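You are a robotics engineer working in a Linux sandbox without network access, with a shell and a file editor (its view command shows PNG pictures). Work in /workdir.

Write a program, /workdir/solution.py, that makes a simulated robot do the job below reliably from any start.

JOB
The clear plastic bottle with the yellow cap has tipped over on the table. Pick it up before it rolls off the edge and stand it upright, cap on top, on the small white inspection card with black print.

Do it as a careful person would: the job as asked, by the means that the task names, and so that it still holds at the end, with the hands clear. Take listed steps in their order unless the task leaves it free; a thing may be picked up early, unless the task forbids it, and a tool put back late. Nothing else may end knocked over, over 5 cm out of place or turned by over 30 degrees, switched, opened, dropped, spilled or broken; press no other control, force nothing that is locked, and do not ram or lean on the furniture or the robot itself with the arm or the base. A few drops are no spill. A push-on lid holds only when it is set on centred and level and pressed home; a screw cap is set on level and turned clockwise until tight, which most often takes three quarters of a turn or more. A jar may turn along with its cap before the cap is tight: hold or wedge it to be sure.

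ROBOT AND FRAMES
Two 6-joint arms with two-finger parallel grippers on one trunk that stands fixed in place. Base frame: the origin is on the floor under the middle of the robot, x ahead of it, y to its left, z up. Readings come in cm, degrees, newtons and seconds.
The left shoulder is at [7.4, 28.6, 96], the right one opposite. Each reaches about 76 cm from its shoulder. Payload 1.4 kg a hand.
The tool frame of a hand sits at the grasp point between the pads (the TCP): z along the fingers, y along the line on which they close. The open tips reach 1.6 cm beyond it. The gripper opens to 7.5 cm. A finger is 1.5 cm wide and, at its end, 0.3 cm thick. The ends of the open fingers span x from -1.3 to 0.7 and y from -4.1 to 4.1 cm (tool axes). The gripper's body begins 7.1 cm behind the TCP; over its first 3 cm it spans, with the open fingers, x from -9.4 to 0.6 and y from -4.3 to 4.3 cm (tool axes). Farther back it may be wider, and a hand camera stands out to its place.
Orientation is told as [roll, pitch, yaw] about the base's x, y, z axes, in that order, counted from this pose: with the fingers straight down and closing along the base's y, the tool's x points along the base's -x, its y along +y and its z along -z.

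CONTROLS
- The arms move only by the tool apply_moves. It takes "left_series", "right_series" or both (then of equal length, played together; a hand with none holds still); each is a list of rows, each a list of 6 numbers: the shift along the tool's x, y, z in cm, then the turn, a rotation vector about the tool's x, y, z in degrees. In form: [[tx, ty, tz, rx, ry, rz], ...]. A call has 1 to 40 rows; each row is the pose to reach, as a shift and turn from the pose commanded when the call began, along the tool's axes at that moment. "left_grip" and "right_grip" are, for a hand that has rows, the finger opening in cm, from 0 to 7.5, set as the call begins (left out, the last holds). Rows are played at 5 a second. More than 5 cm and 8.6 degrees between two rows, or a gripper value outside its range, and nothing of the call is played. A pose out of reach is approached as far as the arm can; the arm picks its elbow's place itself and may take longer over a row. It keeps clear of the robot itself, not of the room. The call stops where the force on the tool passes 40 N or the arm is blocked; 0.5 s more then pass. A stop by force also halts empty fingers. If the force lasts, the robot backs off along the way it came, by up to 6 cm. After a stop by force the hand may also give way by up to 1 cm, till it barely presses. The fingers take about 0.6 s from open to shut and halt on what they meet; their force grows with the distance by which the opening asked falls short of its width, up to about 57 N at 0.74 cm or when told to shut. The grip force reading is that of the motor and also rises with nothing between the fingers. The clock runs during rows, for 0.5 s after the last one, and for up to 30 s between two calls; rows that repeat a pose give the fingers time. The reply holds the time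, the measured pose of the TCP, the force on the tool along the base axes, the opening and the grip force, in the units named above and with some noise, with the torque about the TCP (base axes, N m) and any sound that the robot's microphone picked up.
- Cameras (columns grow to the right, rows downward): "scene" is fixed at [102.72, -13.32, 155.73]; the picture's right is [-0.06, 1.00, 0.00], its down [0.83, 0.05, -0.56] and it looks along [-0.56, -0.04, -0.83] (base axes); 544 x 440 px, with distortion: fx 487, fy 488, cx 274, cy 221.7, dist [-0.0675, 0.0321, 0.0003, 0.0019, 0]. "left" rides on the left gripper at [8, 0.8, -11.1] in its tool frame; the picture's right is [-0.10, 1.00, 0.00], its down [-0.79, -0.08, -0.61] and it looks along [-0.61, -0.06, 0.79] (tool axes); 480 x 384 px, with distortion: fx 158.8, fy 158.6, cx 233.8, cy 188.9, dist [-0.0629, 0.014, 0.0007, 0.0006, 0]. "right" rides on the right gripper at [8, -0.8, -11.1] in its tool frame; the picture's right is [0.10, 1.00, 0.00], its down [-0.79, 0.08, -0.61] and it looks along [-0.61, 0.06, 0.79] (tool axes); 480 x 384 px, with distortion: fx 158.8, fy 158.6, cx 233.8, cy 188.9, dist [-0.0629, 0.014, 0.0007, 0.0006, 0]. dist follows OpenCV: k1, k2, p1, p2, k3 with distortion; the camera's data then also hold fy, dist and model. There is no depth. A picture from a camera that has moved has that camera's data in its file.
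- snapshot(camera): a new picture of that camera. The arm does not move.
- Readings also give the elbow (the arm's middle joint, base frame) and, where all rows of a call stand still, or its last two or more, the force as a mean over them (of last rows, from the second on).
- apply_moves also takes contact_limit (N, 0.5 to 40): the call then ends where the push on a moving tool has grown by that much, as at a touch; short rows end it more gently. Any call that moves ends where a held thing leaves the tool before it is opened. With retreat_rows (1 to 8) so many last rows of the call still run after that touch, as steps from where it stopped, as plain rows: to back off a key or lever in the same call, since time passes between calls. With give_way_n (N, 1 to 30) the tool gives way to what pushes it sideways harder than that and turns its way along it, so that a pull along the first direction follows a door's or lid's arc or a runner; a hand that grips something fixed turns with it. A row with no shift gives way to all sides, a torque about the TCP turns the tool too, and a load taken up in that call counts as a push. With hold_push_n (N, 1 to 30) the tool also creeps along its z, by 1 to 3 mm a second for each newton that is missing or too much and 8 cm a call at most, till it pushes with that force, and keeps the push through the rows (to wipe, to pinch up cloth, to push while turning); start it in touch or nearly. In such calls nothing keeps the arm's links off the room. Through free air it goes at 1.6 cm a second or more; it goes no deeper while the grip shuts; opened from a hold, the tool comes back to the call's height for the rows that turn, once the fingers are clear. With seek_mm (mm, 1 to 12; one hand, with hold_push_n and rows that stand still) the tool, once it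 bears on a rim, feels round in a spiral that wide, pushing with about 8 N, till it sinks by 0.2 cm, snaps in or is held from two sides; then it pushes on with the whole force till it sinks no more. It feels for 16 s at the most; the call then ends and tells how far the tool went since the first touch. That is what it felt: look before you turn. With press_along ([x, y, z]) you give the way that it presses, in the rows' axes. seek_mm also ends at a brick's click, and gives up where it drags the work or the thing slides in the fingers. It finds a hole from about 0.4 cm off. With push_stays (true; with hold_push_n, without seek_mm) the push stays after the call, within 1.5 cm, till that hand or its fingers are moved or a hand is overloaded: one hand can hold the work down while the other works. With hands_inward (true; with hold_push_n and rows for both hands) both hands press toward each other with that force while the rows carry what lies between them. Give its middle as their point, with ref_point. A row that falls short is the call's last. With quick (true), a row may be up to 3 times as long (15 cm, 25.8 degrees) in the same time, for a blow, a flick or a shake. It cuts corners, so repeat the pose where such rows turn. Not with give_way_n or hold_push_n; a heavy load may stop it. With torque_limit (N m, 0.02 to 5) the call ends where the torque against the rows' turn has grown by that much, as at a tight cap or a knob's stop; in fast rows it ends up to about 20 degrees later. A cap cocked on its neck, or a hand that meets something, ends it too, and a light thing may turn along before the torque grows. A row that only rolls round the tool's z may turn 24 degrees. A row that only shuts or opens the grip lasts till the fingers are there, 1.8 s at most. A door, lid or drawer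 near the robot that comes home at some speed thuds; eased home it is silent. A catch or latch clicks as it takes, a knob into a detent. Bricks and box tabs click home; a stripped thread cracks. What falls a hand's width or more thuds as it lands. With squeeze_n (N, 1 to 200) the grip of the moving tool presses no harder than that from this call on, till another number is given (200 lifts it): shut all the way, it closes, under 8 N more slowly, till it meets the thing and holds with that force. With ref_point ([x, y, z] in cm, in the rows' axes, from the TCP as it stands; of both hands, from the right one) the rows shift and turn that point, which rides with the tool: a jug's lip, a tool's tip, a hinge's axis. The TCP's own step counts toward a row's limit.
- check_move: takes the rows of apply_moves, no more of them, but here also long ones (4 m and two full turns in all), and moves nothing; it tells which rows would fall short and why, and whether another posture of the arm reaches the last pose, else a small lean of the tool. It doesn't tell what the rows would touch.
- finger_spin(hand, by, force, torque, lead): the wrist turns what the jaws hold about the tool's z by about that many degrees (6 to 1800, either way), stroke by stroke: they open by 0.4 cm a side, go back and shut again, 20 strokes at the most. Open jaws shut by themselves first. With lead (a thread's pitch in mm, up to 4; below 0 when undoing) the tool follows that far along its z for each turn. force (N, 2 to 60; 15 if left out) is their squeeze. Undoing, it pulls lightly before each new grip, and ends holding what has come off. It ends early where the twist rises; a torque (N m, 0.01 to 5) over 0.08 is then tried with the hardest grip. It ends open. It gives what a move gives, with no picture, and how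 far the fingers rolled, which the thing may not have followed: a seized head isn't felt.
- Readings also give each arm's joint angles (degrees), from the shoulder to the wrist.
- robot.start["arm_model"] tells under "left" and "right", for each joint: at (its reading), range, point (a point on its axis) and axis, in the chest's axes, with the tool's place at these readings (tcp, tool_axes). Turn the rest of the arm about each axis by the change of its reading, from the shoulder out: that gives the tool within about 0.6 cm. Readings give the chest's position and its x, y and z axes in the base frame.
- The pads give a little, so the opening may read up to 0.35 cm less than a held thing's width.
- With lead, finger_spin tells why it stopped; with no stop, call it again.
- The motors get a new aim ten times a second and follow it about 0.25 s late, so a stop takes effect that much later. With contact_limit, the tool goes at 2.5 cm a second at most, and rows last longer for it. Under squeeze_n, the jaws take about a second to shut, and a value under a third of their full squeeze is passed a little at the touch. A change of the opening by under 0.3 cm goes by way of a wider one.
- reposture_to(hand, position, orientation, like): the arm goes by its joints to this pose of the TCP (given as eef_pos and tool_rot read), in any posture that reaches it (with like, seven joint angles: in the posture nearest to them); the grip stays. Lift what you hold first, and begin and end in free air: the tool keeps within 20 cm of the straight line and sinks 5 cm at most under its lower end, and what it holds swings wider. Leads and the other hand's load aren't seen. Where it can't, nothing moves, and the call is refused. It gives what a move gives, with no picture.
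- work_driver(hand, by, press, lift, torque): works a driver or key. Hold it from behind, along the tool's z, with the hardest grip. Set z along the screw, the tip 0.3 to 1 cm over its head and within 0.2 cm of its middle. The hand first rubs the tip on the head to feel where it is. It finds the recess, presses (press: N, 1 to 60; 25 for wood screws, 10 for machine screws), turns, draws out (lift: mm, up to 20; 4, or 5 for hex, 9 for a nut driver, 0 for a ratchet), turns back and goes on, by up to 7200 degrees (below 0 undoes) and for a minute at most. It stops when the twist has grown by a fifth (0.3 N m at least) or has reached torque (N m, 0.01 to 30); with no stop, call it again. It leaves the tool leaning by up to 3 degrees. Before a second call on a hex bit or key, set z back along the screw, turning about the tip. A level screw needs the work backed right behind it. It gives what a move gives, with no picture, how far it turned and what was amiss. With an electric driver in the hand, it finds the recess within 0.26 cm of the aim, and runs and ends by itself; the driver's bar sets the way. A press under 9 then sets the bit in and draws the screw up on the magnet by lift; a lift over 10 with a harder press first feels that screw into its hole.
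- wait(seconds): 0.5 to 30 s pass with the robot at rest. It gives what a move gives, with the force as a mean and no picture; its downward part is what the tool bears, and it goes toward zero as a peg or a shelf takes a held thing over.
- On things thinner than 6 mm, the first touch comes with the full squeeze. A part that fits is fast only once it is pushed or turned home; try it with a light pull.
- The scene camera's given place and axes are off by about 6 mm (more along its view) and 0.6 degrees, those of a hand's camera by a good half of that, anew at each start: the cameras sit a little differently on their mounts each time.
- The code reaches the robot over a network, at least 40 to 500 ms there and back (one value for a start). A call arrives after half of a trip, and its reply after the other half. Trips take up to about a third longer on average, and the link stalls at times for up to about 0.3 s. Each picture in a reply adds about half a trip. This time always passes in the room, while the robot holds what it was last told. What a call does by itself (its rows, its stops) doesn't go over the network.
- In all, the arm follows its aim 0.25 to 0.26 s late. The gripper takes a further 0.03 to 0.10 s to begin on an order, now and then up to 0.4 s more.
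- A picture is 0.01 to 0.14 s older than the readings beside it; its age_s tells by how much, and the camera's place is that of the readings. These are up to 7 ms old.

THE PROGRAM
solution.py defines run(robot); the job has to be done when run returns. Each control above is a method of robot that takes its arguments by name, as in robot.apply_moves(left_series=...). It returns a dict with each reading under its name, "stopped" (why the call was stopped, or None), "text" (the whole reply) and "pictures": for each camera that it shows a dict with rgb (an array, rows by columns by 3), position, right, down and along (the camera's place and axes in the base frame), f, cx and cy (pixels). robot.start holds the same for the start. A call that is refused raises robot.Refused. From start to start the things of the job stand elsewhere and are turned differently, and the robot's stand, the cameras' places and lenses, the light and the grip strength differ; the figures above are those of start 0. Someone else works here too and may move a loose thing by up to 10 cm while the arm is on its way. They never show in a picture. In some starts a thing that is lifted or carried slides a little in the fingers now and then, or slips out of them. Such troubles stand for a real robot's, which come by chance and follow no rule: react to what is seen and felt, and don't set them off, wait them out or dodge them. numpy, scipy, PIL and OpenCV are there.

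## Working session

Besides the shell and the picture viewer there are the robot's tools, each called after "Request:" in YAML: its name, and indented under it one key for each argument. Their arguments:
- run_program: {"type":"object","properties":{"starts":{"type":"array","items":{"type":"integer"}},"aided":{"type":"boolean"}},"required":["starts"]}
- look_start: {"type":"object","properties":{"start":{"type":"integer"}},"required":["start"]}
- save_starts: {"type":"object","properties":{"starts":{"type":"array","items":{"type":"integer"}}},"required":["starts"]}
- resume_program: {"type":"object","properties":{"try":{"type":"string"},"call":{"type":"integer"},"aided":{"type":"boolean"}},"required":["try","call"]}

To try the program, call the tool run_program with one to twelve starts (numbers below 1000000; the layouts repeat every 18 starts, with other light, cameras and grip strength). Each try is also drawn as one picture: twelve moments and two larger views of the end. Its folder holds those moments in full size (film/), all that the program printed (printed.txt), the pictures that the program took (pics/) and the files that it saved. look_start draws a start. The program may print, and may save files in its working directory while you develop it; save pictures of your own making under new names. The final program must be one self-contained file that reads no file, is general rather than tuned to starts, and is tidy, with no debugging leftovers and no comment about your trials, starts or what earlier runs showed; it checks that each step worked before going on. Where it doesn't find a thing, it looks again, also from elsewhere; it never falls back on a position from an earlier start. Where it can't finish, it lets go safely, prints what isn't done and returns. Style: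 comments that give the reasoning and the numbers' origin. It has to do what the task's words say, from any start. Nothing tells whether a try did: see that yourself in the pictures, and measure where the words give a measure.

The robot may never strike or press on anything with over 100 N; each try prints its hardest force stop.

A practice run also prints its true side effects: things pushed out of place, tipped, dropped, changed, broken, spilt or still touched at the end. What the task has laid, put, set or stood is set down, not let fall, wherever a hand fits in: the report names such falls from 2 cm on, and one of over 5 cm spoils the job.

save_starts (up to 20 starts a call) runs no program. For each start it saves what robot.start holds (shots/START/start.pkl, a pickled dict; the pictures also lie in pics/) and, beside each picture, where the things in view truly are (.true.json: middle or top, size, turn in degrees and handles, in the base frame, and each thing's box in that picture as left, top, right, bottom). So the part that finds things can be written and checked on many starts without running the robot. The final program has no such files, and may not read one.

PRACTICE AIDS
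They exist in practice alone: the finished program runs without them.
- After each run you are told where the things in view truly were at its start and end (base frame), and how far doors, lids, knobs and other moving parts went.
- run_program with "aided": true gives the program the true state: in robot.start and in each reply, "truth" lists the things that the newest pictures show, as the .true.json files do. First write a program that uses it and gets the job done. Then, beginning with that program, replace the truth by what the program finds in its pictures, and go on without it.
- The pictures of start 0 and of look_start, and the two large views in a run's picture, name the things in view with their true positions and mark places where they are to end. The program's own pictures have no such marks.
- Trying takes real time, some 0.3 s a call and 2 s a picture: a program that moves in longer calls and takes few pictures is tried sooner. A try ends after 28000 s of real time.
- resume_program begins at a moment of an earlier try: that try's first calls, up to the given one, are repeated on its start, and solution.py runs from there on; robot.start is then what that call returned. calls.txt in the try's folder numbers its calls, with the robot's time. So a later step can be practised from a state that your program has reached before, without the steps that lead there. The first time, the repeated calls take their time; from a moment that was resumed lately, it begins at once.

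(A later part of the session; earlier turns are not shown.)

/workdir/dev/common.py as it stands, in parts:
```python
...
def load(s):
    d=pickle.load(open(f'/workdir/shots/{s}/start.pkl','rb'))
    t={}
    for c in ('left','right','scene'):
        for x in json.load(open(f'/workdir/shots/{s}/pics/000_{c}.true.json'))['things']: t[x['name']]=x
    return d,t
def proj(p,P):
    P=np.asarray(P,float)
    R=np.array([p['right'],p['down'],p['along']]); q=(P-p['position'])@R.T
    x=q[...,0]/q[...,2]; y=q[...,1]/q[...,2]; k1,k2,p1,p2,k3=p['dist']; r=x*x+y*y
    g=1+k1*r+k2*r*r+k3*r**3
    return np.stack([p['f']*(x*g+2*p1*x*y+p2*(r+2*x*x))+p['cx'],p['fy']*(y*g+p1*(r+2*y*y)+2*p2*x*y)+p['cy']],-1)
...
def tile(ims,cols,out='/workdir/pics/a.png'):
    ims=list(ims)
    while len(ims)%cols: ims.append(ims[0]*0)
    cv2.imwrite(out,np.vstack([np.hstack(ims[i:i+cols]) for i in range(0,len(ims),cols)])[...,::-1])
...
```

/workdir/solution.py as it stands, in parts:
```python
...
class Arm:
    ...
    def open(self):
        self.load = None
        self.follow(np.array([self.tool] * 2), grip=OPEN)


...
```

Request:
run_program:
  starts: [1804,36005,72009,180012,270013,360015,450002,540008,630009,720011,810014,900017]

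```text
start 1804: the program ran to its end; ended at 67 s after 41 calls; force stops 0; side effects: none; picture: runs/035_start1804/film.png
truly, at the start (base frame, cm): cleaner bottle middle [72.8, 0.9, 78.8], turned -90.0 degrees; inspection card middle [71.7, -10.3, 76.1], turned 20.0 degrees; pen middle [61.5, 1.6, 76.4], turned -90.0 degrees
truly, at the end (base frame, cm): cleaner bottle middle [71.9, -10.2, 85.0], turned -122.0 degrees; inspection card middle [71.6, -10.3, 76.1], turned 20.0 degrees
The bottle stands on the card.

start 36005: the program ran to its end; ended at 86 s after 49 calls; force stops 0; side effects: none; picture: runs/035_start36005/film.png
truly, at the start (base frame, cm): cleaner bottle middle [67.7, -6.3, 78.8], turned -90.0 degrees; inspection card middle [65.3, -25.1, 76.1], turned -110.0 degrees; pen middle [56.5, -5.6, 76.4], turned -90.0 degrees
truly, at the end (base frame, cm): cleaner bottle middle [65.6, -25.4, 85.0], turned -158.0 degrees; inspection card middle [65.0, -25.1, 76.1], turned -110.0 degrees; bottle cap middle [65.6, -25.4, 93.2], turned -158.0 degrees
The bottle stands on the card.

start 72009: the program ran to its end; ended at 76 s after 42 calls; force stops 0; side effects: none; picture: runs/035_start72009/film.png
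truly, at the start (base frame, cm): cleaner bottle middle [77.8, 21.9, 78.8], turned -90.0 degrees; inspection card middle [73.7, -14.0, 76.1], turned -161.0 degrees; pen middle [66.5, 22.6, 76.4], turned -90.0 degrees
truly, at the end (base frame, cm): cleaner bottle middle [73.9, -13.7, 85.0], turned -147.0 degrees; inspection card middle [73.6, -14.1, 76.1], turned -161.0 degrees
The bottle stands on the card.

start 180012: the program ran to its end; ended at 69 s after 41 calls; force stops 0; side effects: none; picture: runs/035_start180012/film.png
truly, at the start (base frame, cm): cleaner bottle middle [72.7, -0.9, 78.9], turned -89.0 degrees; inspection card middle [72.9, -14.1, 76.1], turned -164.0 degrees; pen middle [61.5, -0.1, 76.4], turned -90.0 degrees
truly, at the end (base frame, cm): cleaner bottle middle [73.2, -13.9, 85.0], turned -132.0 degrees; inspection card middle [72.6, -14.2, 76.1], turned -164.0 degrees
The bottle stands on the card.

start 270013: the program ran to its end; ended at 103 s after 51 calls; force stops 0; side effects: none; picture: runs/035_start270013/film.png
truly, at the start (base frame, cm): cleaner bottle middle [72.8, 0.9, 78.8], turned -90.0 degrees; inspection card middle [74.8, -23.4, 76.1], turned -178.0 degrees; pen middle [61.5, 1.6, 76.4], turned -90.0 degrees
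truly, at the end (base frame, cm): cleaner bottle middle [75.0, -23.2, 85.0], turned -151.0 degrees; inspection card middle [74.9, -23.4, 76.1], turned -178.0 degrees
The bottle stands on the card.

start 360015: the program ran to its end; ended at 91 s after 49 calls; force stops 0; side effects: none; picture: runs/035_start360015/film.png
truly, at the start (base frame, cm): cleaner bottle middle [72.8, 3.3, 78.8], turned -89.0 degrees; inspection card middle [69.6, -14.5, 76.1], turned -70.0 degrees; pen middle [61.5, 4.0, 76.4], turned -90.0 degrees
truly, at the end (base frame, cm): cleaner bottle middle [69.6, -14.4, 85.0], turned -149.0 degrees; inspection card middle [69.6, -14.6, 76.1], turned -70.0 degrees
The bottle stands on the card.

start 450002: the program ran to its end; ended at 67 s after 42 calls; force stops 0; side effects: none; picture: runs/035_start450002/film.png
truly, at the start (base frame, cm): cleaner bottle middle [72.8, -1.4, 78.8], turned -90.0 degrees; inspection card middle [73.9, -17.5, 76.1], turned -165.0 degrees; pen middle [61.5, -0.7, 76.4], turned -90.0 degrees
truly, at the end (base frame, cm): cleaner bottle middle [74.1, -17.7, 85.0], turned -132.0 degrees; inspection card middle [73.8, -17.6, 76.1], turned -165.0 degrees
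The bottle stands on the card.

start 540008: the program ran to its end; ended at 71 s after 41 calls; force stops 0; side effects: none; picture: runs/035_start540008/film.png
truly, at the start (base frame, cm): cleaner bottle middle [72.8, 6.7, 78.8], turned -90.0 degrees; inspection card middle [64.0, -24.5, 76.1], turned -160.0 degrees
truly, at the end (base frame, cm): cleaner bottle middle [64.9, -24.2, 85.0], turned -145.0 degrees; inspection card middle [64.0, -24.5, 76.1], turned -160.0 degrees; bottle cap middle [64.9, -24.2, 93.2], turned -145.0 degrees
The bottle stands on the card.

start 630009: the program ran to its end; ended at 71 s after 42 calls; force stops 0; side effects: none; picture: runs/035_start630009/film.png
truly, at the start (base frame, cm): cleaner bottle middle [77.8, 21.9, 78.8], turned -90.0 degrees; inspection card middle [73.7, -14.0, 76.1], turned -161.0 degrees
truly, at the end (base frame, cm): cleaner bottle middle [73.7, -13.9, 85.0], turned -147.0 degrees; inspection card middle [73.6, -14.0, 76.1], turned -161.0 degrees
The bottle stands on the card.

start 720011: the program ran to its end; ended at 70 s after 41 calls; force stops 0; side effects: none; picture: runs/035_start720011/film.png
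truly, at the start (base frame, cm): cleaner bottle middle [72.8, 26.7, 78.8], turned -89.0 degrees; inspection card middle [74.5, -5.3, 76.1], turned -12.0 degrees; pen middle [61.5, 27.4, 76.4], turned -90.0 degrees
truly, at the end (base frame, cm): cleaner bottle middle [74.5, -5.2, 85.0], turned -122.0 degrees; inspection card middle [74.5, -5.4, 76.1], turned -12.0 degrees; pen middle [61.5, 27.4, 76.4], turned -90.0 degrees
The bottle stands on the card.

start 810014: the program ran to its end; ended at 69 s after 43 calls; force stops 0; side effects: none; picture: runs/035_start810014/film.png
truly, at the start (base frame, cm): cleaner bottle middle [72.7, 11.9, 78.8], turned -90.0 degrees; inspection card middle [70.1, -11.4, 76.1], turned 32.0 degrees; pen middle [61.5, 12.7, 76.4], turned -90.0 degrees
truly, at the end (base frame, cm): cleaner bottle middle [70.4, -11.3, 85.0], turned -142.0 degrees; inspection card middle [69.9, -11.5, 76.1], turned 32.0 degrees
The bottle stands on the card.

start 900017: the program ran to its end; ended at 65 s after 40 calls; force stops 0; side effects: none; picture: runs/035_start900017/film.png
truly, at the start (base frame, cm): cleaner bottle middle [72.8, 14.8, 78.8], turned -89.0 degrees; inspection card middle [71.2, -6.1, 76.1], turned 157.0 degrees; pen middle [61.5, 15.5, 76.4], turned -90.0 degrees
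truly, at the end (base frame, cm): cleaner bottle middle [71.4, -6.1, 85.0], turned -139.0 degrees; inspection card middle [71.1, -6.2, 76.1], turned 157.0 degrees
The bottle stands on the card.
```

```bash
cd /workdir; cmp solution.py dev/final_v3.py && echo "clean build"; grep -nE "truth|pickle|traceback|[^._a-z]open\(|TEST|imwrite" solution.py; grep -n "print(" solution.py; python - <<'E'
import glob,json,cv2,numpy as np,re,sys
sys.path.insert(0,'dev'); from common import proj,tile
C={0:(63.9,-28.1),1:(67.4,1),2:(73.9,-17.5),3:(58.3,-15.7),4:(71.7,-10.3),5:(65.3,-25.1),6:(61.1,-20.5),7:(73,-16.4),8:(64,-24.5),9:(73.7,-14),10:(63.2,-19.4),11:(74.5,-5.3),12:(72.9,-14.1),13:(74.8,-23.4),14:(70.1,-11.4),15:(69.6,-14.5),16:(58.8,6.9),17:(71.2,-6.1)}
ims=[]
for r in sorted(glob.glob('runs/03[45]_*')):
    n=int(r.split('start')[1]); f=sorted(glob.glob(r+'/pics/*_scene.png'))[-1]; p=json.load(open(f[:-3]+'json')); p['position']=np.array(p['position'])
    u,v=proj(p,[*C[n%18],83]).astype(int); im=cv2.copyMakeBorder(cv2.imread(f)[...,::-1],70,70,70,70,0)[v:v+140,u:u+140]
    im=cv2.resize(im,(210,210),interpolation=cv2.INTER_CUBIC); cv2.putText(im,str(n),(2,14),0,.5,(0,255,0)); ims.append(im)
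tile(ims,6)
E
```

```text
clean build
751:    def open(self):
1264:                print("Setback: %s." % trouble)
1289:    print("The bottle stands on the card." if done else "Not done: the bottle does not stand on the card.")
```

View /workdir/pics/a.png

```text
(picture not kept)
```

```bash
cd /workdir && cmp solution.py dev/final_v3.py && python -c "import ast; ast.parse(open('solution.py').read()); print('solution.py is the tested build')"; grep -H Setback runs/03[45]_*/printed.txt
```

```text
solution.py is the tested build
runs/034_start351128/printed.txt:Setback: the bottle slipped out of the left hand.
runs/034_start58229/printed.txt:Setback: the bottle slipped out of the left hand.
runs/034_start688888/printed.txt:Setback: the bottle slipped out of the left hand.
```

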